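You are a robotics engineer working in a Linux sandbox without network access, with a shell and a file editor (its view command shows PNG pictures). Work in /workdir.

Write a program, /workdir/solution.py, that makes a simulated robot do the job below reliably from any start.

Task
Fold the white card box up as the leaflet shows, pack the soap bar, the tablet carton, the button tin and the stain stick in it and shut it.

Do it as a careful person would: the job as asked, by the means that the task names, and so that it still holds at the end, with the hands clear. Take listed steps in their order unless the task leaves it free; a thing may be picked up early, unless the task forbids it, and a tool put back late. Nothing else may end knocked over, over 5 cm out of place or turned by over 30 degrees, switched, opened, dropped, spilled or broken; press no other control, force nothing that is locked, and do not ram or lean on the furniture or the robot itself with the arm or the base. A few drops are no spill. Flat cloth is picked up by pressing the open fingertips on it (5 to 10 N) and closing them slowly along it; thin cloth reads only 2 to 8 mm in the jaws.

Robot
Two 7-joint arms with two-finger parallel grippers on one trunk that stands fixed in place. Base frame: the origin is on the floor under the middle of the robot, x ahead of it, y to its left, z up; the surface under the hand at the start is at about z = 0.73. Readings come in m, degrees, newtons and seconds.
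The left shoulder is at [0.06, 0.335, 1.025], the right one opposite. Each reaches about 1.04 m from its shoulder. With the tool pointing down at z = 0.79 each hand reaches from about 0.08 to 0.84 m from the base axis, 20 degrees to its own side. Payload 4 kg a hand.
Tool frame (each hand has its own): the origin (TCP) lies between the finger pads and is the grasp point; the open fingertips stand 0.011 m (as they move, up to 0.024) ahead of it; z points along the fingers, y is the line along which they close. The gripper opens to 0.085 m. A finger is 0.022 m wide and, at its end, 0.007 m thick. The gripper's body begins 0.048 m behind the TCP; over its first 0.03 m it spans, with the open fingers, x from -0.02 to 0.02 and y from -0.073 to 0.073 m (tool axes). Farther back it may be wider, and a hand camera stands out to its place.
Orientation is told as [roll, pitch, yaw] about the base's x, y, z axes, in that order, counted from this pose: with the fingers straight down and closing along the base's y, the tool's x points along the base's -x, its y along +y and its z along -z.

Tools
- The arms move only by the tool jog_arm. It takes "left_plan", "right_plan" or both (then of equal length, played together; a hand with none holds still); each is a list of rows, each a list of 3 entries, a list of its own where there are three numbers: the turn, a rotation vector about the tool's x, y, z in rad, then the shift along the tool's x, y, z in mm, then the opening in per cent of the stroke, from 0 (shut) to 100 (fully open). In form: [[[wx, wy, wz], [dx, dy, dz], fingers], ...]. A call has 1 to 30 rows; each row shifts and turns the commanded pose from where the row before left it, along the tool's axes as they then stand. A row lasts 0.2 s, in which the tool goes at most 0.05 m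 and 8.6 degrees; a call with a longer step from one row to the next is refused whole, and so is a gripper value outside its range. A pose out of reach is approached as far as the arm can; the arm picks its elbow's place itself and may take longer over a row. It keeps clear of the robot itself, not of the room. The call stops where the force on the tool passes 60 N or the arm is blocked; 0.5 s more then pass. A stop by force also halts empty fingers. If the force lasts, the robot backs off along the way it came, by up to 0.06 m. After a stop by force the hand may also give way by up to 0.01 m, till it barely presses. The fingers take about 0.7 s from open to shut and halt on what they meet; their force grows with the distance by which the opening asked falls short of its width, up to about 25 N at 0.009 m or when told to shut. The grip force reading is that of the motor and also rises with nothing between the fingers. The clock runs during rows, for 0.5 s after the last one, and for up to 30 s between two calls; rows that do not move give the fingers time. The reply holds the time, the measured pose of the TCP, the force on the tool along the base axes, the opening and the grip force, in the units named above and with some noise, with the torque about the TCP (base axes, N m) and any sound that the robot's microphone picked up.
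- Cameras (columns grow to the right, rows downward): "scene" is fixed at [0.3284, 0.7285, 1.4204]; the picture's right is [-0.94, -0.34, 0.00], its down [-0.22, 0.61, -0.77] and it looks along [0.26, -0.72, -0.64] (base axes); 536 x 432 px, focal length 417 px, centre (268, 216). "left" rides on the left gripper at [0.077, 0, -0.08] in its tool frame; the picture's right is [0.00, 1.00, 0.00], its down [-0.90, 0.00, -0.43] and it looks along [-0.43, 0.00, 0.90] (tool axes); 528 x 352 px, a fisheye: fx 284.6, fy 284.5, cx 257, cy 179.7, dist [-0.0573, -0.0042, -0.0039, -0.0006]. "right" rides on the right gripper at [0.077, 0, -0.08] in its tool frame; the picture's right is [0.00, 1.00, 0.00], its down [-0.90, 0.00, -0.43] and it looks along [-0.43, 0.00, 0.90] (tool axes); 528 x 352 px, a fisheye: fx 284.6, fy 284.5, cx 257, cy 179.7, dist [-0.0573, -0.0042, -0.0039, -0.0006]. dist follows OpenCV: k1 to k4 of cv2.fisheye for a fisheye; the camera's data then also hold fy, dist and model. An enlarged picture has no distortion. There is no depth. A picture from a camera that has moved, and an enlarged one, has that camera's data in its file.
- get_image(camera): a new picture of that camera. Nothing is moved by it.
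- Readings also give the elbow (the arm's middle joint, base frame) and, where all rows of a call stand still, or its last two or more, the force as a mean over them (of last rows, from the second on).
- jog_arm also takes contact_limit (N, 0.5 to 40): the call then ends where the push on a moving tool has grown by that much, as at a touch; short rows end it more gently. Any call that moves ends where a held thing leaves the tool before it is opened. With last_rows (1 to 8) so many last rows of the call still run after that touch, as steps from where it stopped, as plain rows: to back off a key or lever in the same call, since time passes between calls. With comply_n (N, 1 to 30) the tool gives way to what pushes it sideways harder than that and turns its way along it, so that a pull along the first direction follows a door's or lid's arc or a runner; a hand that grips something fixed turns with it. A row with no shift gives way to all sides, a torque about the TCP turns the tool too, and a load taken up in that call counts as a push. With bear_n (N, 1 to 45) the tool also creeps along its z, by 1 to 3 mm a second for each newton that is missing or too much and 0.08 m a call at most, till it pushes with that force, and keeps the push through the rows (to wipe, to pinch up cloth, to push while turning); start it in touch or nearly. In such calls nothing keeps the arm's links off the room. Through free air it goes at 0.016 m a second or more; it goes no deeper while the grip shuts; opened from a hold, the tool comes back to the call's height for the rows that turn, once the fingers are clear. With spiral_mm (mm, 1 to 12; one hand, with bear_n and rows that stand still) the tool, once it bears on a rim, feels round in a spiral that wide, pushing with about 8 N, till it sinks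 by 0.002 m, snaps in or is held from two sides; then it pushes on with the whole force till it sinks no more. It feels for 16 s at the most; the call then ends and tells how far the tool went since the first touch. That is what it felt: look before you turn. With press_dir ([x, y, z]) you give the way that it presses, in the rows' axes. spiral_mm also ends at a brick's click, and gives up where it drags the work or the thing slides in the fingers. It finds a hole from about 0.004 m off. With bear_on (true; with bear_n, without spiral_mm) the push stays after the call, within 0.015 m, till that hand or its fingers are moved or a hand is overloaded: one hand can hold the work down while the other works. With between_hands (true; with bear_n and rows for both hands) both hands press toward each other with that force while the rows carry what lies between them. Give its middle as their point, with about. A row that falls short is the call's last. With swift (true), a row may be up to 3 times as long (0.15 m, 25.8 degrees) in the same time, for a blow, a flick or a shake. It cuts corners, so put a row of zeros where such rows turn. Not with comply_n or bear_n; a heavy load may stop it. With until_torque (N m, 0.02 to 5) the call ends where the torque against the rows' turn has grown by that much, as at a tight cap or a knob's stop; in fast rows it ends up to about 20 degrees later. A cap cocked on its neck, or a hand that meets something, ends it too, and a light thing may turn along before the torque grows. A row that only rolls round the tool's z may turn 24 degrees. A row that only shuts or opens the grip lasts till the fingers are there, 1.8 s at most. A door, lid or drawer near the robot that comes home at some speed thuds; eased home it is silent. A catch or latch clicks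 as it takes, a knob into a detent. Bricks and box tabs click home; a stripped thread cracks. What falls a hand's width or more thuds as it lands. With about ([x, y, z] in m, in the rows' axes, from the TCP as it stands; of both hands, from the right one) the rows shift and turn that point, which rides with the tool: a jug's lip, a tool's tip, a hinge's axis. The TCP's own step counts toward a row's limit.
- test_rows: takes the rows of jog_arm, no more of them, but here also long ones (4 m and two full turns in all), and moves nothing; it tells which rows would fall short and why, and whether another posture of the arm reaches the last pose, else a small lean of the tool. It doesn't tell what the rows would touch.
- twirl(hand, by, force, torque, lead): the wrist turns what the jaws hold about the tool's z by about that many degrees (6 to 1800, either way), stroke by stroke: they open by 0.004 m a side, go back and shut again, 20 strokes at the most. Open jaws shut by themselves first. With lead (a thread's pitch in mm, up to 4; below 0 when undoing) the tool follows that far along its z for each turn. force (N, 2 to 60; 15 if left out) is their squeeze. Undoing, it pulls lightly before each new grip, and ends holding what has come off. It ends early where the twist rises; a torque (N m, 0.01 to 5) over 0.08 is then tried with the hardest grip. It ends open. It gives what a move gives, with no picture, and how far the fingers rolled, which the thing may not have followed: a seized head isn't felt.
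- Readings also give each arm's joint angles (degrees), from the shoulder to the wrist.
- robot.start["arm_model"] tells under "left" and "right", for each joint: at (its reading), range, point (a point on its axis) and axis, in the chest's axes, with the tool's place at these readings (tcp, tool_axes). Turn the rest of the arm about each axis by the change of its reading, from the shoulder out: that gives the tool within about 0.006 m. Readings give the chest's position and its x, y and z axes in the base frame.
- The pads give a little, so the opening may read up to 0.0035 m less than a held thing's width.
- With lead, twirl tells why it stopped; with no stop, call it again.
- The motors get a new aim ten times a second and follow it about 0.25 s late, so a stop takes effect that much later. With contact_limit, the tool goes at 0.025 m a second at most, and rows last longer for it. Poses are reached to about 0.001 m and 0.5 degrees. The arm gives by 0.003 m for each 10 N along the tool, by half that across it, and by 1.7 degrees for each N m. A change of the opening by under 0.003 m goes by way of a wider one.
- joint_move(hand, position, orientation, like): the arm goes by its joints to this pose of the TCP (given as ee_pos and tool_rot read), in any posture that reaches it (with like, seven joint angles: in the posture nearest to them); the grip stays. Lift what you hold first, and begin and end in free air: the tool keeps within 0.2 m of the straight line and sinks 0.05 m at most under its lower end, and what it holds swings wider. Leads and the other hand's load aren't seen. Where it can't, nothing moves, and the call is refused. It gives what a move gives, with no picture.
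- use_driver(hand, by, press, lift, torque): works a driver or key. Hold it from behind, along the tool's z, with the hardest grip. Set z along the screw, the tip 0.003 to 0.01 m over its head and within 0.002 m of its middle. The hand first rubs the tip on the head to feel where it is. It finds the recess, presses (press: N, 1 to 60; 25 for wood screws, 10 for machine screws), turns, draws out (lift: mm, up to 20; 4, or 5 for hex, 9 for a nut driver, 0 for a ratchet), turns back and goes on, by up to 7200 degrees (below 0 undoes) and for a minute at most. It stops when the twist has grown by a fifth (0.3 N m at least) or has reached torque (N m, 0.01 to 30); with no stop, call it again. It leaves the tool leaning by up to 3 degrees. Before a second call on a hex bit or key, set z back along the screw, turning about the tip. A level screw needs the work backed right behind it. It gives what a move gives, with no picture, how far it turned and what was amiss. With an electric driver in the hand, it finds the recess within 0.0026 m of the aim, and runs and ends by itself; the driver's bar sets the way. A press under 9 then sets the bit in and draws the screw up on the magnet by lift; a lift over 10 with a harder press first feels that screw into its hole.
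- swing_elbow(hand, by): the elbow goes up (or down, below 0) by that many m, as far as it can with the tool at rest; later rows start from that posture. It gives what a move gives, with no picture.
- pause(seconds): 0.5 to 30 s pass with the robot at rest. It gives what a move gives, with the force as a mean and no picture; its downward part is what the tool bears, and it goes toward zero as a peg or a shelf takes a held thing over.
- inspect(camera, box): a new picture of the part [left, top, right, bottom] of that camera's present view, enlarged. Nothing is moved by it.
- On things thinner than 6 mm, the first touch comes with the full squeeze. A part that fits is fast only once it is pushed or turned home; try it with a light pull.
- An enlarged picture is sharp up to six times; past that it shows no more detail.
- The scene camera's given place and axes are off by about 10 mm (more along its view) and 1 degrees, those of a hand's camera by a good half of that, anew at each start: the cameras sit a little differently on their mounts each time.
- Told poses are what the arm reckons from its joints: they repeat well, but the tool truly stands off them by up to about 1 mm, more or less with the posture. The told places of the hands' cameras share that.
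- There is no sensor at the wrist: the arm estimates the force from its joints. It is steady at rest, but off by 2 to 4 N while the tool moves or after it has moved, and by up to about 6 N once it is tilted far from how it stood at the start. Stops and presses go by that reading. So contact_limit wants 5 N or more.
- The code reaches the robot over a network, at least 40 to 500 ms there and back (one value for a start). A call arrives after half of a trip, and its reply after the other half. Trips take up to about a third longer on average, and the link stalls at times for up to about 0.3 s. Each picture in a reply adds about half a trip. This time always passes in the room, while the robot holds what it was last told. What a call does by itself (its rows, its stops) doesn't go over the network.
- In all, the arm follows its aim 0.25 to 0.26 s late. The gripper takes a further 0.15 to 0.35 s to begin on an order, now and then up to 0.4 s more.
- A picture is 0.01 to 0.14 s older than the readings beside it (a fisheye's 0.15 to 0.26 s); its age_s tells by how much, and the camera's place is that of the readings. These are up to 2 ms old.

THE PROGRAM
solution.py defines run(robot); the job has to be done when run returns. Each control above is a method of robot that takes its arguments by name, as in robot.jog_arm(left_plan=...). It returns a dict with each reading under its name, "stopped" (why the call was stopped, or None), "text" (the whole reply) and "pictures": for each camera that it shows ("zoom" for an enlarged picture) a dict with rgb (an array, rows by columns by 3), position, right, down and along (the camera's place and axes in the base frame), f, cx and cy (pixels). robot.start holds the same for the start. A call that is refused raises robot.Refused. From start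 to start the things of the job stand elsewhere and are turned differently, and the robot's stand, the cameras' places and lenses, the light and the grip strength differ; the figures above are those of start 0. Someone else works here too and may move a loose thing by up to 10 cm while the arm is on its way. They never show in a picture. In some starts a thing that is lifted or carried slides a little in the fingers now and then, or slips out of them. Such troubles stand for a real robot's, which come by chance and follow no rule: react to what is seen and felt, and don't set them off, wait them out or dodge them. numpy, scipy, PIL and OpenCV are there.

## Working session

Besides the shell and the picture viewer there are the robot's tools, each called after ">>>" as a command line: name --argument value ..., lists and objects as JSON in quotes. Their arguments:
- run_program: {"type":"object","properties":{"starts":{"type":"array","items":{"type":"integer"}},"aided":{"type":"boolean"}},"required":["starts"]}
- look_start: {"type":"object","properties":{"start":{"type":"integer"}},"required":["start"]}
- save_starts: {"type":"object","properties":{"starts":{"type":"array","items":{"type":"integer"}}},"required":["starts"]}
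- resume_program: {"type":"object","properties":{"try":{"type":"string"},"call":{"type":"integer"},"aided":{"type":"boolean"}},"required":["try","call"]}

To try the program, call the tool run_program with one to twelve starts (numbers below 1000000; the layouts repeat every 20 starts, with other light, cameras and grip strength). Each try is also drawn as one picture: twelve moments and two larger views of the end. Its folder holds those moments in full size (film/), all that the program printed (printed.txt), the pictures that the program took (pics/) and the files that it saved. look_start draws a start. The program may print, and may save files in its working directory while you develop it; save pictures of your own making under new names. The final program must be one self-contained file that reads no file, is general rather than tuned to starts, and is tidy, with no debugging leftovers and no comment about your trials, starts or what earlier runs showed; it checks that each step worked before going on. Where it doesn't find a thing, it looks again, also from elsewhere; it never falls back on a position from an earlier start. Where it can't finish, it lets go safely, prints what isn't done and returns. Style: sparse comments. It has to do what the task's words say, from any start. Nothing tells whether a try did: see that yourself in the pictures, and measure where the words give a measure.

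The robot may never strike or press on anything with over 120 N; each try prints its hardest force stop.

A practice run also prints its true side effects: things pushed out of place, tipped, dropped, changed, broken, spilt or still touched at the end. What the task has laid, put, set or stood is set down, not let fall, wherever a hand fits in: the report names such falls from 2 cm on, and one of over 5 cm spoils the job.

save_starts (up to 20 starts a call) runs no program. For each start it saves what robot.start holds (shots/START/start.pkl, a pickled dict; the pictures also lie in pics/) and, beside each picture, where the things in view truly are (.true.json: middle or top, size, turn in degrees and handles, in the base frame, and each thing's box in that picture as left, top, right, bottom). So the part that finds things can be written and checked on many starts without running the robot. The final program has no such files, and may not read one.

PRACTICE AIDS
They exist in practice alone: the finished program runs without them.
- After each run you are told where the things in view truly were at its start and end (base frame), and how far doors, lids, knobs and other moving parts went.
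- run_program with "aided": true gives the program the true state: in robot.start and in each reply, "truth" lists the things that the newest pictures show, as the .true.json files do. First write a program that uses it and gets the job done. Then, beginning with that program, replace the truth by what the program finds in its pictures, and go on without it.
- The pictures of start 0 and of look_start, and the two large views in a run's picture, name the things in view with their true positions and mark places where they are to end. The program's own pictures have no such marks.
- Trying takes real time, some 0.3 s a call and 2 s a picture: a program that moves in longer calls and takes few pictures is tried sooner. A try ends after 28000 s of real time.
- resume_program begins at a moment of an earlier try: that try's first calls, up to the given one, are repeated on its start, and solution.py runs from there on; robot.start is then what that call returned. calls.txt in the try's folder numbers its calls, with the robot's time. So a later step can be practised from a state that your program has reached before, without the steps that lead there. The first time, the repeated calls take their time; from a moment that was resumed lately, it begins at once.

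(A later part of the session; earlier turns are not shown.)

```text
truly, parts that move: white card box front wall turns from 90 (shut) to 0 (open) degrees: -0 at the start, -0 to 90.5 on the way, 89.5 at the end; white card box wall top turns from 90 (shut) to 0 (open) degrees: -0 at the start, -0 to 97.6 on the way, 87.4 at the end; white card box inner wall turns from 90 (shut) to 0 (open) degrees: 0 at the start, 0 to 108.4 on the way, 91.8 at the end; white card box right front ear turns from 90 (shut) to 0 (open) degrees: -0 at the start, -68.4 to 151.7 on the way, 89.6 at the end; white card box left front ear turns from 90 (shut) to 0 (open) degrees: -0 at the start, -59.8 to 152.3 on the way, 89.6 at the end; white card box right side turns from 90 (shut) to 0 (open) degrees: 0 at the start, 0 to 157.9 on the way, 89.9 at the end; white card box left side turns from 90 (shut) to 0 (open) degrees: 0 at the start, 0 to 155.4 on the way, 89.9 at the end; white card box right lid wing turns from 90 (shut) to 0 (open) degrees: 0 at the start, 0 to 162.2 on the way, 95.4 at the end
The box is folded, packed and shut.

start 306: the program ran to its end; ended at 533 s after 253 calls; force stops 0; side effects: none; picture: runs/020_start306/film.png
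truly, at the start (base frame, m): white card box middle [0.489, 0.226, 0.743], turned 180.0 degrees; soap bar middle [0.585, 0.522, 0.752], turned 75.0 degrees; white card box inside top [0.489, 0.224, 0.745], turned 180.0 degrees; tablet carton middle [0.429, 0.527, 0.752], turned 16.0 degrees; button tin middle [0.369, -0.246, 0.751], turned 164.0 degrees; stain stick middle [0.339, -0.158, 0.752], turned -174.0 degrees; white card box wall top middle [0.49, 0.369, 0.743], turned to -0.0 degrees (shut 90.0, open 0.0); white card box inner wall middle [0.49, 0.398, 0.743], turned to -0.0 degrees (shut 90.0, open 0.0); white card box front wall middle [0.49, 0.339, 0.743], turned to -0.0 degrees (shut 90.0, open 0.0); white card box right lid wing middle [0.375, 0.002, 0.743], turned to 0.0 degrees (shut 90.0, open 0.0); white card box right front ear middle [0.367, 0.339, 0.743], turned to -0.0 degrees (shut 90.0, open 0.0); white card box lid middle [0.488, 0.004, 0.743], turned to 0.0 degrees (shut 90.0, open 0.0); white card box right back ear middle [0.366, 0.114, 0.743], turned to 0.0 degrees (shut 90.0, open 0.0); white card box left front ear middle [0.613, 0.338, 0.743], turned to -0.0 degrees (shut 90.0, open 0.0); white card box lid flap middle [0.487, -0.099, 0.743], turned to 0.0 degrees (shut 90.0, open 0.0); white card box right side middle [0.366, 0.226, 0.743], turned to 0.0 degrees (shut 90.0, open 0.0)
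truly, at the end (base frame, m): white card box back wall middle [0.486, 0.15, 0.77], turned to 87.8 degrees (shut 90.0, open 0.0); white card box lid middle [0.485, 0.231, 0.796], turned to 92.5 degrees (shut 90.0, open 0.0); white card box right lid wing middle [0.394, 0.233, 0.775], turned to 94.5 degrees (shut 90.0, open 0.0); laundry kit board middle [0.489, 0.154, 0.736], turned -90.0 degrees; white card box right side middle [0.388, 0.237, 0.77], turned to 89.8 degrees (shut 90.0, open 0.0); white card box left lid wing middle [0.574, 0.235, 0.776], turned to 97.9 degrees (shut 90.0, open 0.0); white card box left side middle [0.581, 0.239, 0.77], turned to 89.9 degrees (shut 90.0, open 0.0); white card box wall top middle [0.484, 0.322, 0.797], turned to 87.5 degrees (shut 90.0, open 0.0); white card box inner wall middle [0.484, 0.318, 0.771], turned to 91.7 degrees (shut 90.0, open 0.0); white card box front wall middle [0.484, 0.325, 0.77], turned to 89.5 degrees (shut 90.0, open 0.0); laundry kit leaflet middle [0.805, 0.02, 0.863], turned -85.0 degrees; dryer ball middle [0.632, -0.511, 0.756], turned -176.0 degrees
truly, parts that move: white card box wall top turns from 90 (shut) to 0 (open) degrees: -0 at the start, -0 to 97.8 on the way, 87.5 at the end; white card box inner wall turns from 90 (shut) to 0 (open) degrees: -0 at the start, -0 to 108.7 on the way, 91.7 at the end; white card box front wall turns from 90 (shut) to 0 (open) degrees: -0 at the start, -0 to 90.5 on the way, 89.5 at the end; white card box right lid wing turns from 90 (shut) to 0 (open) degrees: 0 at the start, 0 to 160.8 on the way, 94.5 at the end; white card box right front ear turns from 90 (shut) to 0 (open) degrees: -0 at the start, -59.7 to 152.9 on the way, 89.6 at the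 end; white card box lid turns from 90 (shut) to 0 (open) degrees: 0 at the start, -3.8 to 92.5 on the way, 92.5 at the end; white card box right back ear turns from 90 (shut) to 0 (open) degrees: 0 at the start, -59.6 to 159.7 on the way, 91.1 at the end; white card box left front ear turns from 90 (shut) to 0 (open) degrees: -0 at the start, -68.4 to 148.7 on the way, 89.6 at the end
The box is folded, packed and shut.

start 309: the program ran to its end; ended at 528 s after 257 calls; force stops 0; side effects: none; picture: runs/020_start309/film.png
truly, at the start (base frame, m): white card box middle [0.532, 0.108, 0.743], turned -180.0 degrees; soap bar middle [0.644, 0.363, 0.752], turned -27.0 degrees; white card box inside top [0.532, 0.107, 0.745], turned -180.0 degrees; tablet carton middle [0.429, 0.374, 0.752], turned -6.0 degrees; button tin middle [0.379, -0.304, 0.751], turned 72.0 degrees; stain stick middle [0.514, -0.411, 0.749], turned 21.0 degrees; white card box wall top middle [0.532, 0.251, 0.743], turned to 0.0 degrees (shut 90.0, open 0.0); white card box inner wall middle [0.531, 0.281, 0.743], turned to 0.0 degrees (shut 90.0, open 0.0); white card box front wall middle [0.532, 0.222, 0.743], turned to -0.0 degrees (shut 90.0, open 0.0); white card box right front ear middle [0.409, 0.22, 0.743], turned to -0.0 degrees (shut 90.0, open 0.0); white card box lid middle [0.533, -0.113, 0.743], turned to 0.0 degrees (shut 90.0, open 0.0); white card box lid flap middle [0.534, -0.216, 0.743], turned to 0.0 degrees (shut 90.0, open 0.0); white card box right lid wing middle [0.421, -0.117, 0.743], turned to 0.0 degrees (shut 90.0, open 0.0); white card box right side middle [0.409, 0.108, 0.743], turned to 0.0 degrees (shut 90.0, open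 0.0); white card box left front ear middle [0.655, 0.222, 0.743], turned to -0.0 degrees (shut 90.0, open 0.0); white card box left lid wing middle [0.646, -0.116, 0.743], turned to 0.0 degrees (shut 90.0, open 0.0)
truly, at the end (base frame, m): white card box back wall middle [0.501, 0.033, 0.77], turned to 87.7 degrees (shut 90.0, open 0.0); white card box lid middle [0.5, 0.114, 0.796], turned to 92.8 degrees (shut 90.0, open 0.0); white card box right lid wing middle [0.41, 0.116, 0.775], turned to 94.8 degrees (shut 90.0, open 0.0); white card box right side middle [0.403, 0.12, 0.77], turned to 89.7 degrees (shut 90.0, open 0.0); laundry kit board middle [0.533, 0.037, 0.736], turned -90.0 degrees; white card box left lid wing middle [0.589, 0.118, 0.775], turned to 98.8 degrees (shut 90.0, open 0.0); white card box left side middle [0.596, 0.122, 0.77], turned to 89.6 degrees (shut 90.0, open 0.0); white card box wall top middle [0.499, 0.204, 0.797], turned to 86.7 degrees (shut 90.0, open 0.0); white card box lid flap middle [0.499, 0.196, 0.773], turned to 87.0 degrees (shut 90.0, open 0.0); white card box inner wall middle [0.499, 0.2, 0.771], turned to 92.5 degrees (shut 90.0, open 0.0); white card box front wall middle [0.499, 0.207, 0.77], turned to 89.5 degrees (shut 90.0, open 0.0); laundry kit leaflet middle [0.835, -0.111, 0.863], turned -87.0 degrees; dryer ball middle [0.682, -0.611, 0.756], turned -176.0 degrees; ball holder middle [0.509, -0.68, 0.742], turned -90.0 degrees
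truly, parts that move: white card box wall top turns from 90 (shut) to 0 (open) degrees: 0 at the start, 0 to 97.9 on the way, 86.7 at the end; white card box inner wall turns from 90 (shut) to 0 (open) degrees: 0 at the start, 0 to 110.1 on the way, 92.5 at the end; white card box front wall turns from 90 (shut) to 0 (open) degrees: -0 at the start, -0 to 90.5 on the way, 89.5 at the end; white card box right front ear turns from 90 (shut) to 0 (open) degrees: -0 at the start, -43.1 to 153 on the way, 89.6 at the end; white card box lid turns from 90 (shut) to 0 (open) degrees: 0 at the start, -3.7 to 92.8 on the way, 92.8 at the end; white card box lid flap turns from 90 (shut) to 0 (open) degrees: 0 at the start, -1.1 to 117.8 on the way, 87 at the end; white card box right lid wing turns from 90 (shut) to 0 (open) degrees: 0 at the start, -0.1 to 161.5 on the way, 94.8 at the end; white card box right side turns from 90 (shut) to 0 (open) degrees: 0 at the start, 0 to 150.6 on the way, 89.7 at the end
The box is folded, packed and shut.

start 310: the program ran to its end; ended at 598 s after 255 calls; force stops 0; side effects: none; picture: runs/020_start310/film.png
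truly, at the start (base frame, m): white card box middle [0.449, 0.042, 0.743], turned 180.0 degrees; soap bar middle [0.603, 0.285, 0.752], turned -12.0 degrees; white card box inside top [0.449, 0.04, 0.745], turned 180.0 degrees; tablet carton middle [0.422, 0.385, 0.752], turned 131.0 degrees; button tin middle [0.358, -0.376, 0.751], turned -115.0 degrees; stain stick middle [0.482, -0.443, 0.752], turned 16.0 degrees; white card box inner wall middle [0.449, 0.214, 0.743], turned to -0.0 degrees (shut 90.0, open 0.0); white card box wall top middle [0.449, 0.185, 0.743], turned to -0.0 degrees (shut 90.0, open 0.0); white card box front wall middle [0.449, 0.155, 0.743], turned to -0.0 degrees (shut 90.0, open 0.0); white card box left front ear middle [0.572, 0.154, 0.743], turned to -0.0 degrees (shut 90.0, open 0.0); white card box right front ear middle [0.326, 0.154, 0.743], turned to -0.0 degrees (shut 90.0, open 0.0); white card box left side middle [0.572, 0.042, 0.743], turned to 0.0 degrees (shut 90.0, open 0.0); white card box lid middle [0.449, -0.18, 0.743], turned to 0.0 degrees (shut 90.0, open 0.0); white card box right lid wing middle [0.336, -0.183, 0.743], turned to 0.0 degrees (shut 90.0, open 0.0); white card box lid flap middle [0.449, -0.283, 0.743], turned to 0.0 degrees (shut 90.0, open 0.0); white card box back wall middle [0.449, -0.072, 0.743], turned to -0.0 degrees (shut 90.0, open 0.0)
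truly, at the end (base frame, m): white card box back wall middle [0.487, -0.035, 0.77], turned to 87.8 degrees (shut 90.0, open 0.0); white card box lid middle [0.487, 0.046, 0.796], turned to 92.8 degrees (shut 90.0, open 0.0); laundry kit board middle [0.449, -0.03, 0.736], turned -90.0 degrees; white card box right side middle [0.391, 0.053, 0.77], turned to 90.2 degrees (shut 90.0, open 0.0); white card box left lid wing middle [0.577, 0.049, 0.775], turned to 95.4 degrees (shut 90.0, open 0.0); white card box left side middle [0.583, 0.053, 0.77], turned to 90.1 degrees (shut 90.0, open 0.0); white card box wall top middle [0.487, 0.136, 0.797], turned to 86.6 degrees (shut 90.0, open 0.0); white card box lid flap middle [0.487, 0.128, 0.773], turned to 87.0 degrees (shut 90.0, open 0.0); white card box inner wall middle [0.487, 0.132, 0.771], turned to 92.6 degrees (shut 90.0, open 0.0); white card box front wall middle [0.487, 0.139, 0.77], turned to 89.5 degrees (shut 90.0, open 0.0); dryer ball middle [0.582, -0.661, 0.756], turned -176.0 degrees; laundry kit leaflet middle [0.777, -0.039, 0.863], turned -79.0 degrees; ball holder middle [0.409, -0.73, 0.742], turned -90.0 degrees; dryer ball middle [0.66, -0.702, 0.756], turned -35.0 degrees; dryer ball middle [0.587, -0.747, 0.756], turned 137.0 degrees
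truly, parts that move: white card box inner wall turns from 90 (shut) to 0 (open) degrees: -0 at the start, -0 to 108.7 on the way, 92.6 at the end; white card box wall top turns from 90 (shut) to 0 (open) degrees: -0 at the start, -0 to 97.7 on the way, 86.6 at the end; white card box front wall turns from 90 (shut) to 0 (open) degrees: -0 at the start, -0 to 90.5 on the way, 89.5 at the end; white card box left front ear turns from 90 (shut) to 0 (open) degrees: -0 at the start, -59.2 to 149.6 on the way, 89.6 at the end; white card box right front ear turns from 90 (shut) to 0 (open) degrees: -0 at the start, -71.9 to 154.1 on the way, 89.6 at the end; white card box left side turns from 90 (shut) to 0 (open) degrees: 0 at the start, 0 to 155.2 on the way, 90.1 at the end; white card box lid turns from 90 (shut) to 0 (open) degrees: 0 at the start, -3.6 to 92.8 on the way, 92.8 at the end; white card box right lid wing turns from 90 (shut) to 0 (open) degrees: 0 at the start, 0 to 159.7 on the way, 94.1 at the end
The box is folded, packed and shut.

start 313: the program ran to its end; ended at 553 s after 259 calls; force stops 0; side effects: none; picture: runs/020_start313/film.png
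truly, at the start (base frame, m): white card box middle [0.544, 0.109, 0.743], turned -180.0 degrees; soap bar middle [0.676, 0.368, 0.752], turned 14.0 degrees; white card box inside top [0.544, 0.107, 0.745], turned -180.0 degrees; tablet carton middle [0.471, 0.448, 0.752], turned -36.0 degrees; button tin middle [0.62, -0.338, 0.751], turned -102.0 degrees; stain stick middle [0.675, -0.342, 0.752], turned 89.0 degrees; white card box inner wall middle [0.544, 0.281, 0.743], turned to -0.0 degrees (shut 90.0, open 0.0); white card box wall top middle [0.544, 0.252, 0.743], turned to -0.0 degrees (shut 90.0, open 0.0); white card box lid flap middle [0.545, -0.216, 0.743], turned to 0.0 degrees (shut 90.0, open 0.0); white card box front wall middle [0.544, 0.222, 0.743], turned to -0.0 degrees (shut 90.0, open 0.0); white card box lid middle [0.545, -0.112, 0.743], turned to 0.0 degrees (shut 90.0, open 0.0); white card box right lid wing middle [0.432, -0.116, 0.743], turned to 0.0 degrees (shut 90.0, open 0.0); white card box left front ear middle [0.667, 0.222, 0.743], turned to -0.0 degrees (shut 90.0, open 0.0); white card box right front ear middle [0.421, 0.221, 0.743], turned to -0.0 degrees (shut 90.0, open 0.0); white card box left lid wing middle [0.657, -0.116, 0.743], turned to 0.0 degrees (shut 90.0, open 0.0); white card box back wall middle [0.545, -0.004, 0.743], turned to -0.0 degrees (shut 90.0, open 0.0)
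truly, at the end (base frame, m): white card box back wall middle [0.517, 0.029, 0.77], turned to 87.7 degrees (shut 90.0, open 0.0); white card box lid middle [0.514, 0.11, 0.796], turned to 92.7 degrees (shut 90.0, open 0.0); white card box right lid wing middle [0.424, 0.11, 0.775], turned to 96.7 degrees (shut 90.0, open 0.0); white card box right side middle [0.417, 0.113, 0.77], turned to 89.9 degrees (shut 90.0, open 0.0); laundry kit board middle [0.545, 0.037, 0.736], turned -90.0 degrees; white card box left lid wing middle [0.603, 0.117, 0.775], turned to 96.5 degrees (shut 90.0, open 0.0); white card box left side middle [0.61, 0.121, 0.77], turned to 89.9 degrees (shut 90.0, open 0.0); white card box wall top middle [0.51, 0.2, 0.797], turned to 85.4 degrees (shut 90.0, open 0.0); white card box inner wall middle [0.51, 0.197, 0.771], turned to 93.8 degrees (shut 90.0, open 0.0); white card box front wall middle [0.51, 0.204, 0.77], turned to 89.5 degrees (shut 90.0, open 0.0); dryer ball middle [0.682, -0.561, 0.756], turned -176.0 degrees; ball holder middle [0.509, -0.63, 0.742], turned -90.0 degrees; dryer ball middle [0.687, -0.647, 0.756], turned 137.0 degrees; laundry kit leaflet middle [0.853, 0.091, 0.863], turned -90.0 degrees; dryer ball middle [0.76, -0.602, 0.756], turned -35.0 degrees
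truly, parts that move: white card box inner wall turns from 90 (shut) to 0 (open) degrees: -0 at the start, -0 to 109.8 on the way, 93.8 at the end; white card box wall top turns from 90 (shut) to 0 (open) degrees: -0 at the start, -0 to 98.1 on the way, 85.4 at the end; white card box lid flap turns from 90 (shut) to 0 (open) degrees: 0 at the start, -1 to 117.8 on the way, 87.1 at the end; white card box front wall turns from 90 (shut) to 0 (open) degrees: -0 at the start, -0 to 90.5 on the way, 89.5 at the end; white card box lid turns from 90 (shut) to 0 (open) degrees: 0 at the start, -3.9 to 92.7 on the way, 92.7 at the end; white card box right lid wing turns from 90 (shut) to 0 (open) degrees: 0 at the start, -0.1 to 164.6 on the way, 96.7 at the end; white card box left front ear turns from 90 (shut) to 0 (open) degrees: -0 at the start, -59.7 to 149.9 on the way, 89.6 at the end; white card box right front ear turns from 90 (shut) to 0 (open) degrees: -0 at the start, -64.8 to 152.3 on the way, 89.6 at the end
The box is folded, packed and shut.

start 315: the program ran to its end; ended at 610 s after 285 calls; force stops 0; side effects: none; picture: runs/020_start315/film.png
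truly, at the start (base frame, m): white card box middle [0.438, 0.027, 0.743], turned 180.0 degrees; soap bar middle [0.287, 0.267, 0.752], turned -2.0 degrees; white card box inside top [0.438, 0.025, 0.745], turned 180.0 degrees; tablet carton middle [0.423, 0.364, 0.752], turned 128.0 degrees; button tin middle [0.568, -0.328, 0.751], turned 13.0 degrees; stain stick middle [0.34, -0.398, 0.752], turned 114.0 degrees; white card box inner wall middle [0.44, 0.199, 0.743], turned to -0.0 degrees (shut 90.0, open 0.0); white card box wall top middle [0.439, 0.17, 0.743], turned to -0.0 degrees (shut 90.0, open 0.0); white card box front wall middle [0.439, 0.14, 0.743], turned to -0.0 degrees (shut 90.0, open 0.0); white card box left front ear middle [0.562, 0.138, 0.743], turned to -0.0 degrees (shut 90.0, open 0.0); white card box lid middle [0.436, -0.194, 0.743], turned to 0.0 degrees (shut 90.0, open 0.0); white card box right lid wing middle [0.324, -0.197, 0.743], turned to 0.0 degrees (shut 90.0, open 0.0); white card box lid flap middle [0.435, -0.298, 0.743], turned to 0.0 degrees (shut 90.0, open 0.0); white card box back wall middle [0.437, -0.086, 0.743], turned to -0.0 degrees (shut 90.0, open 0.0); white card box left lid wing middle [0.549, -0.199, 0.743], turned to 0.0 degrees (shut 90.0, open 0.0); white card box right front ear middle [0.316, 0.14, 0.743], turned to -0.0 degrees (shut 90.0, open 0.0)
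truly, at the end (base frame, m): white card box back wall middle [0.467, -0.052, 0.77], turned to 87.7 degrees (shut 90.0, open 0.0); white card box lid middle [0.468, 0.028, 0.796], turned to 92.7 degrees (shut 90.0, open 0.0); laundry kit board middle [0.438, -0.045, 0.736], turned -90.0 degrees; white card box right lid wing middle [0.378, 0.033, 0.775], turned to 96.5 degrees (shut 90.0, open 0.0); white card box right side middle [0.372, 0.037, 0.77], turned to 90.0 degrees (shut 90.0, open 0.0); white card box left lid wing middle [0.557, 0.03, 0.776], turned to 99.3 degrees (shut 90.0, open 0.0); white card box left side middle [0.565, 0.034, 0.77], turned to 89.9 degrees (shut 90.0, open 0.0); white card box wall top middle [0.47, 0.119, 0.797], turned to 88.5 degrees (shut 90.0, open 0.0); white card box lid flap middle [0.469, 0.111, 0.773], turned to 87.1 degrees (shut 90.0, open 0.0); white card box inner wall middle [0.47, 0.115, 0.771], turned to 90.8 degrees (shut 90.0, open 0.0); white card box front wall middle [0.47, 0.122, 0.77], turned to 89.5 degrees (shut 90.0, open 0.0); dryer ball middle [0.582, -0.661, 0.756], turned -176.0 degrees; laundry kit leaflet middle [0.741, -0.042, 0.863], turned -93.0 degrees; ball holder middle [0.409, -0.73, 0.742], turned -90.0 degrees; dryer ball middle [0.66, -0.702, 0.756], turned -35.0 degrees; dryer ball middle [0.587, -0.747, 0.756], turned 137.0 degrees
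truly, parts that move: white card box inner wall turns from 90 (shut) to 0 (open) degrees: -0 at the start, -0 to 109.1 on the way, 90.8 at the end; white card box wall top turns from 90 (shut) to 0 (open) degrees: -0 at the start, -0 to 97.8 on the way, 88.5 at the end; white card box front wall turns from 90 (shut) to 0 (open) degrees: -0 at the start, -0 to 90.5 on the way, 89.5 at the end; white card box left front ear turns from 90 (shut) to 0 (open) degrees: -0 at the start, -68.1 to 150.5 on the way, 89.6 at the end; white card box lid turns from 90 (shut) to 0 (open) degrees: 0 at the start, -3.9 to 92.7 on the way, 92.7 at the end; white card box right lid wing turns from 90 (shut) to 0 (open) degrees: 0 at the start, 0 to 164.4 on the way, 96.5 at the end; white card box lid flap turns from 90 (shut) to 0 (open) degrees: 0 at the start, -1.2 to 117.3 on the way, 87.1 at the end; white card box back wall turns from 90 (shut) to 0 (open) degrees: -0 at the start, -0.2 to 90.5 on the way, 87.7 at the end
packing the soap bar: stopped in row 12 (left hand): the held thing left the tool; the commanded pose is now the measured one
packing the stain stick: the fingers did not get it
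The box is folded, packed and shut.

start 316: the program ran to its end; ended at 571 s after 259 calls; force stops 0; side effects: none; picture: runs/020_start316/film.png
truly, at the start (base frame, m): white card box middle [0.534, 0.026, 0.743], turned -180.0 degrees; soap bar middle [0.47, 0.278, 0.752], turned 65.0 degrees; white card box inside top [0.534, 0.024, 0.745], turned -180.0 degrees; tablet carton middle [0.491, 0.366, 0.752], turned -21.0 degrees; button tin middle [0.614, -0.497, 0.746], turned -180.0 degrees; stain stick middle [0.613, -0.431, 0.752], turned 178.0 degrees; white card box lid middle [0.536, -0.195, 0.743], turned to 0.0 degrees (shut 90.0, open 0.0); white card box right lid wing middle [0.423, -0.2, 0.743], turned to 0.0 degrees (shut 90.0, open 0.0); white card box lid flap middle [0.536, -0.299, 0.743], turned to 0.0 degrees (shut 90.0, open 0.0); white card box back wall middle [0.535, -0.087, 0.743], turned to -0.0 degrees (shut 90.0, open 0.0); white card box left lid wing middle [0.648, -0.198, 0.743], turned to 0.0 degrees (shut 90.0, open 0.0); white card box right back ear middle [0.412, -0.088, 0.743], turned to 0.0 degrees (shut 90.0, open 0.0); laundry kit board middle [0.535, -0.046, 0.736], turned -90.0 degrees; white card box left back ear middle [0.658, -0.086, 0.743], turned to 0.0 degrees (shut 90.0, open 0.0); white card box right front ear middle [0.411, 0.138, 0.743], turned to -0.0 degrees (shut 90.0, open 0.0); white card box wall top middle [0.533, 0.169, 0.743], turned to 0.0 degrees (shut 90.0, open 0.0)
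truly, at the end (base frame, m): white card box middle [0.502, 0.036, 0.743], turned -178.0 degrees; white card box back wall middle [0.506, -0.051, 0.77], turned to 89.0 degrees (shut 90.0, open 0.0); white card box lid middle [0.502, 0.03, 0.796], turned to 91.5 degrees (shut 90.0, open 0.0); white card box right lid wing middle [0.413, 0.03, 0.775], turned to 96.4 degrees (shut 90.0, open 0.0); white card box right side middle [0.406, 0.032, 0.77], turned to 89.5 degrees (shut 90.0, open 0.0); laundry kit board middle [0.535, -0.046, 0.736], turned -90.0 degrees; white card box left lid wing middle [0.592, 0.037, 0.775], turned to 94.7 degrees (shut 90.0, open 0.0); white card box left side middle [0.599, 0.04, 0.77], turned to 89.3 degrees (shut 90.0, open 0.0); white card box wall top middle [0.499, 0.12, 0.797], turned to 85.2 degrees (shut 90.0, open 0.0); white card box lid flap middle [0.499, 0.112, 0.773], turned to 88.5 degrees (shut 90.0, open 0.0); white card box inner wall middle [0.499, 0.116, 0.771], turned to 94.0 degrees (shut 90.0, open 0.0); white card box front wall middle [0.499, 0.123, 0.77], turned to 89.5 degrees (shut 90.0, open 0.0); dryer ball middle [0.682, -0.71, 0.756], turned -176.0 degrees; laundry kit leaflet middle [0.858, -0.053, 0.863], turned -94.0 degrees; ball holder middle [0.509, -0.78, 0.742], turned -90.0 degrees
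truly, parts that move: white card box lid turns from 90 (shut) to 0 (open) degrees: 0 at the start, -3.7 to 91.5 on the way, 91.5 at the end; white card box right lid wing turns from 90 (shut) to 0 (open) degrees: 0 at the start, -0.6 to 164.1 on the way, 96.4 at the end; white card box lid flap turns from 90 (shut) to 0 (open) degrees: 0 at the start, -0.8 to 117.9 on the way, 88.5 at the end; white card box back wall turns from 90 (shut) to 0 (open) degrees: -0 at the start, -0.2 to 90.5 on the way, 89 at the end; white card box left lid wing turns from 90 (shut) to 0 (open) degrees: 0 at the start, 0 to 161.2 on the way, 94.7 at the end; white card box right back ear turns from 90 (shut) to 0 (open) degrees: 0 at the start, -41.7 to 159 on the way, 92.3 at the end; white card box left back ear turns from 90 (shut) to 0 (open) degrees: 0 at the start, -36.5 to 156.8 on the way, 89.5 at the end; white card box right front ear turns from 90 (shut) to 0 (open) degrees: -0 at the start, -41.7 to 151.4 on the way, 89.6 at the end
The box is folded, packed and shut.

start 318: the program ran to its end; ended at 630 s after 260 calls; force stops 0; side effects: none; picture: runs/020_start318/film.png
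truly, at the start (base frame, m): white card box middle [0.393, -0.004, 0.743], turned -179.0 degrees; soap bar middle [0.237, 0.247, 0.752], turned -123.0 degrees; white card box inside top [0.393, -0.005, 0.745], turned -179.0 degrees; tablet carton middle [0.501, 0.266, 0.752], turned -64.0 degrees; button tin middle [0.382, -0.505, 0.751], turned 47.0 degrees; stain stick middle [0.553, -0.412, 0.752], turned -88.0 degrees; white card box lid flap middle [0.396, -0.328, 0.743], turned to 0.0 degrees (shut 90.0, open 0.0); white card box lid middle [0.395, -0.225, 0.743], turned to 0.0 degrees (shut 90.0, open 0.0); white card box left lid wing middle [0.508, -0.227, 0.743], turned to 0.0 degrees (shut 90.0, open 0.0); white card box front wall middle [0.391, 0.11, 0.743], turned to -0.0 degrees (shut 90.0, open 0.0); white card box wall top middle [0.391, 0.139, 0.743], turned to -0.0 degrees (shut 90.0, open 0.0); white card box left front ear middle [0.514, 0.11, 0.743], turned to -0.0 degrees (shut 90.0, open 0.0); white card box inner wall middle [0.391, 0.169, 0.743], turned to -0.0 degrees (shut 90.0, open 0.0); white card box left side middle [0.516, -0.002, 0.743], turned to 0.0 degrees (shut 90.0, open 0.0); white card box right lid wing middle [0.283, -0.23, 0.743], turned to 0.0 degrees (shut 90.0, open 0.0); white card box back wall middle [0.394, -0.117, 0.743], turned to -0.0 degrees (shut 90.0, open 0.0)
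truly, at the end (base frame, m): white card box back wall middle [0.415, -0.09, 0.77], turned to 87.8 degrees (shut 90.0, open 0.0); white card box lid middle [0.414, -0.009, 0.796], turned to 92.5 degrees (shut 90.0, open 0.0); laundry kit board middle [0.394, -0.075, 0.736], turned -89.0 degrees; white card box right lid wing middle [0.324, -0.007, 0.776], turned to 97.7 degrees (shut 90.0, open 0.0); white card box right side middle [0.317, -0.004, 0.77], turned to 90.1 degrees (shut 90.0, open 0.0); white card box left lid wing middle [0.502, -0.004, 0.776], turned to 98.8 degrees (shut 90.0, open 0.0); white card box left side middle [0.51, 0.0, 0.77], turned to 90.0 degrees (shut 90.0, open 0.0); white card box wall top middle [0.412, 0.081, 0.797], turned to 86.8 degrees (shut 90.0, open 0.0); white card box lid flap middle [0.412, 0.073, 0.773], turned to 87.3 degrees (shut 90.0, open 0.0); white card box inner wall middle [0.412, 0.078, 0.771], turned to 92.4 degrees (shut 90.0, open 0.0); white card box front wall middle [0.412, 0.085, 0.77], turned to 89.5 degrees (shut 90.0, open 0.0); dryer ball middle [0.532, -0.711, 0.756], turned -176.0 degrees; ball holder middle [0.359, -0.78, 0.742], turned -90.0 degrees; laundry kit leaflet middle [0.72, 0.006, 0.863], turned -80.0 degrees; dryer ball middle [0.611, -0.752, 0.756], turned -35.0 degrees; dryer ball middle [0.537, -0.797, 0.756], turned 137.0 degrees
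truly, parts that move: white card box lid flap turns from 90 (shut) to 0 (open) degrees: 0 at the start, -1.2 to 117.8 on the way, 87.3 at the end; white card box lid turns from 90 (shut) to 0 (open) degrees: 0 at the start, -3.9 to 92.5 on the way, 92.5 at the end; white card box left lid wing turns from 90 (shut) to 0 (open) degrees: 0 at the start, 0 to 167.4 on the way, 98.8 at the end; white card box front wall turns from 90 (shut) to 0 (open) degrees: -0 at the start, -0 to 90.5 on the way, 89.5 at the end; white card box wall top turns from 90 (shut) to 0 (open) degrees: -0 at the start, -0 to 97.6 on the way, 86.8 at the end; white card box left front ear turns from 90 (shut) to 0 (open) degrees: -0 at the start, -69.5 to 153 on the way, 89.6 at the end; white card box inner wall turns from 90 (shut) to 0 (open) degrees: -0 at the start, -0 to 109.1 on the way, 92.4 at the end; white card box left side turns from 90 (shut) to 0 (open) degrees: 0 at the start, 0 to 158.2 on the way, 90 at the end
The box is folded, packed and shut.

start 319: the program ran to its end; ended at 561 s after 255 calls; force stops 0; side effects: none; picture: runs/020_start319/film.png
truly, at the start (base frame, m): white card box middle [0.399, 0.192, 0.743], turned 180.0 degrees; soap bar middle [0.461, 0.524, 0.752], turned -83.0 degrees; white card box inside top [0.399, 0.19, 0.745], turned 180.0 degrees; tablet carton middle [0.294, 0.481, 0.752], turned -14.0 degrees; button tin middle [0.524, -0.221, 0.751], turned 117.0 degrees; stain stick middle [0.341, -0.272, 0.752], turned -170.0 degrees; white card box lid middle [0.399, -0.03, 0.743], turned to 0.0 degrees (shut 90.0, open 0.0); white card box back wall middle [0.399, 0.078, 0.743], turned to -0.0 degrees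 (shut 90.0, open 0.0); white card box inner wall middle [0.399, 0.364, 0.743], turned to -0.0 degrees (shut 90.0, open 0.0); white card box right lid wing middle [0.286, -0.033, 0.743], turned to 0.0 degrees (shut 90.0, open 0.0); white card box left front ear middle [0.522, 0.304, 0.743], turned to -0.0 degrees (shut 90.0, open 0.0); white card box wall top middle [0.399, 0.335, 0.743], turned to -0.0 degrees (shut 90.0, open 0.0); white card box front wall middle [0.399, 0.305, 0.743], turned to -0.0 degrees (shut 90.0, open 0.0); white card box lid flap middle [0.399, -0.133, 0.743], turned to 0.0 degrees (shut 90.0, open 0.0); white card box right back ear middle [0.276, 0.079, 0.743], turned to 0.0 degrees (shut 90.0, open 0.0); white card box left lid wing middle [0.512, -0.033, 0.743], turned to 0.0 degrees (shut 90.0, open 0.0)
truly, at the end (base frame, m): white card box back wall middle [0.437, 0.115, 0.77], turned to 87.7 degrees (shut 90.0, open 0.0); white card box lid middle [0.437, 0.195, 0.796], turned to 92.8 degrees (shut 90.0, open 0.0); laundry kit board middle [0.399, 0.12, 0.736], turned -90.0 degrees; white card box right lid wing middle [0.347, 0.199, 0.775], turned to 94.2 degrees (shut 90.0, open 0.0); white card box right side middle [0.341, 0.202, 0.77], turned to 89.9 degrees (shut 90.0, open 0.0); white card box left lid wing middle [0.527, 0.198, 0.775], turned to 96.4 degrees (shut 90.0, open 0.0); white card box left side middle [0.534, 0.202, 0.77], turned to 89.9 degrees (shut 90.0, open 0.0); white card box wall top middle [0.437, 0.286, 0.797], turned to 88.1 degrees (shut 90.0, open 0.0); white card box lid flap middle [0.437, 0.278, 0.773], turned to 87.0 degrees (shut 90.0, open 0.0); white card box inner wall middle [0.437,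 0.282, 0.771], turned to 91.1 degrees (shut 90.0, open 0.0); white card box front wall middle [0.437, 0.289, 0.77], turned to 89.5 degrees (shut 90.0, open 0.0); laundry kit leaflet middle [0.697, 0.059, 0.863], turned -94.0 degrees; dryer ball middle [0.532, -0.511, 0.756], turned -176.0 degrees; ball holder middle [0.359, -0.58, 0.742], turned -90.0 degrees; dryer ball middle [0.61, -0.552, 0.756], turned -35.0 degrees; dryer ball middle [0.537, -0.597, 0.756], turned 137.0 degrees
truly, parts that move: white card box lid turns from 90 (shut) to 0 (open) degrees: 0 at the start, -4 to 92.8 on the way, 92.8 at the end; white card box back wall turns from 90 (shut) to 0 (open) degrees: -0 at the start, -0.2 to 90.5 on the way, 87.7 at the end; white card box inner wall turns from 90 (shut) to 0 (open) degrees: -0 at the start, -0 to 108.9 on the way, 91.1 at the end; white card box right lid wing turns from 90 (shut) to 0 (open) degrees: 0 at the start, 0 to 160.2 on the way, 94.2 at the end; white card box left front ear turns from 90 (shut) to 0 (open) degrees: -0 at the start, -69.4 to 150.8 on the way, 89.6 at the end; white card box wall top turns from 90 (shut) to 0 (open) degrees: -0 at the start, -0 to 97.7 on the way, 88.1 at the end; white card box front wall turns from 90 (shut) to 0 (open) degrees: -0 at the start, -0 to 90.5 on the way, 89.5 at the end; white card box lid flap turns from 90 (shut) to 0 (open) degrees: 0 at the start, -1.3 to 117.8 on the way, 87 at the end
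The box is folded, packed and shut.
```

```bash
cd /workdir; wc -l dev/main.py; grep -v '^     #' runs/020_start301/log.txt | grep -n PRINT | head -50; echo ------; grep -v '^     #' runs/020_start315/log.txt | grep -n PRINT | head -50
```

```text
1159 dev/main.py
51:PRINT packing the soap bar: stopped in row 9 (left hand): the held thing left the tool; the commanded pose is now the measured one
56:PRINT packing the soap bar: stopped in row 4 (left hand): the held thing left the tool; the commanded pose is now the measured one
81:PRINT The box is folded, packed and shut.
------
45:PRINT packing the soap bar: stopped in row 12 (left hand): the held thing left the tool; the commanded pose is now the measured one
66:PRINT packing the stain stick: the fingers did not get it
74:PRINT The box is folded, packed and shut.
```

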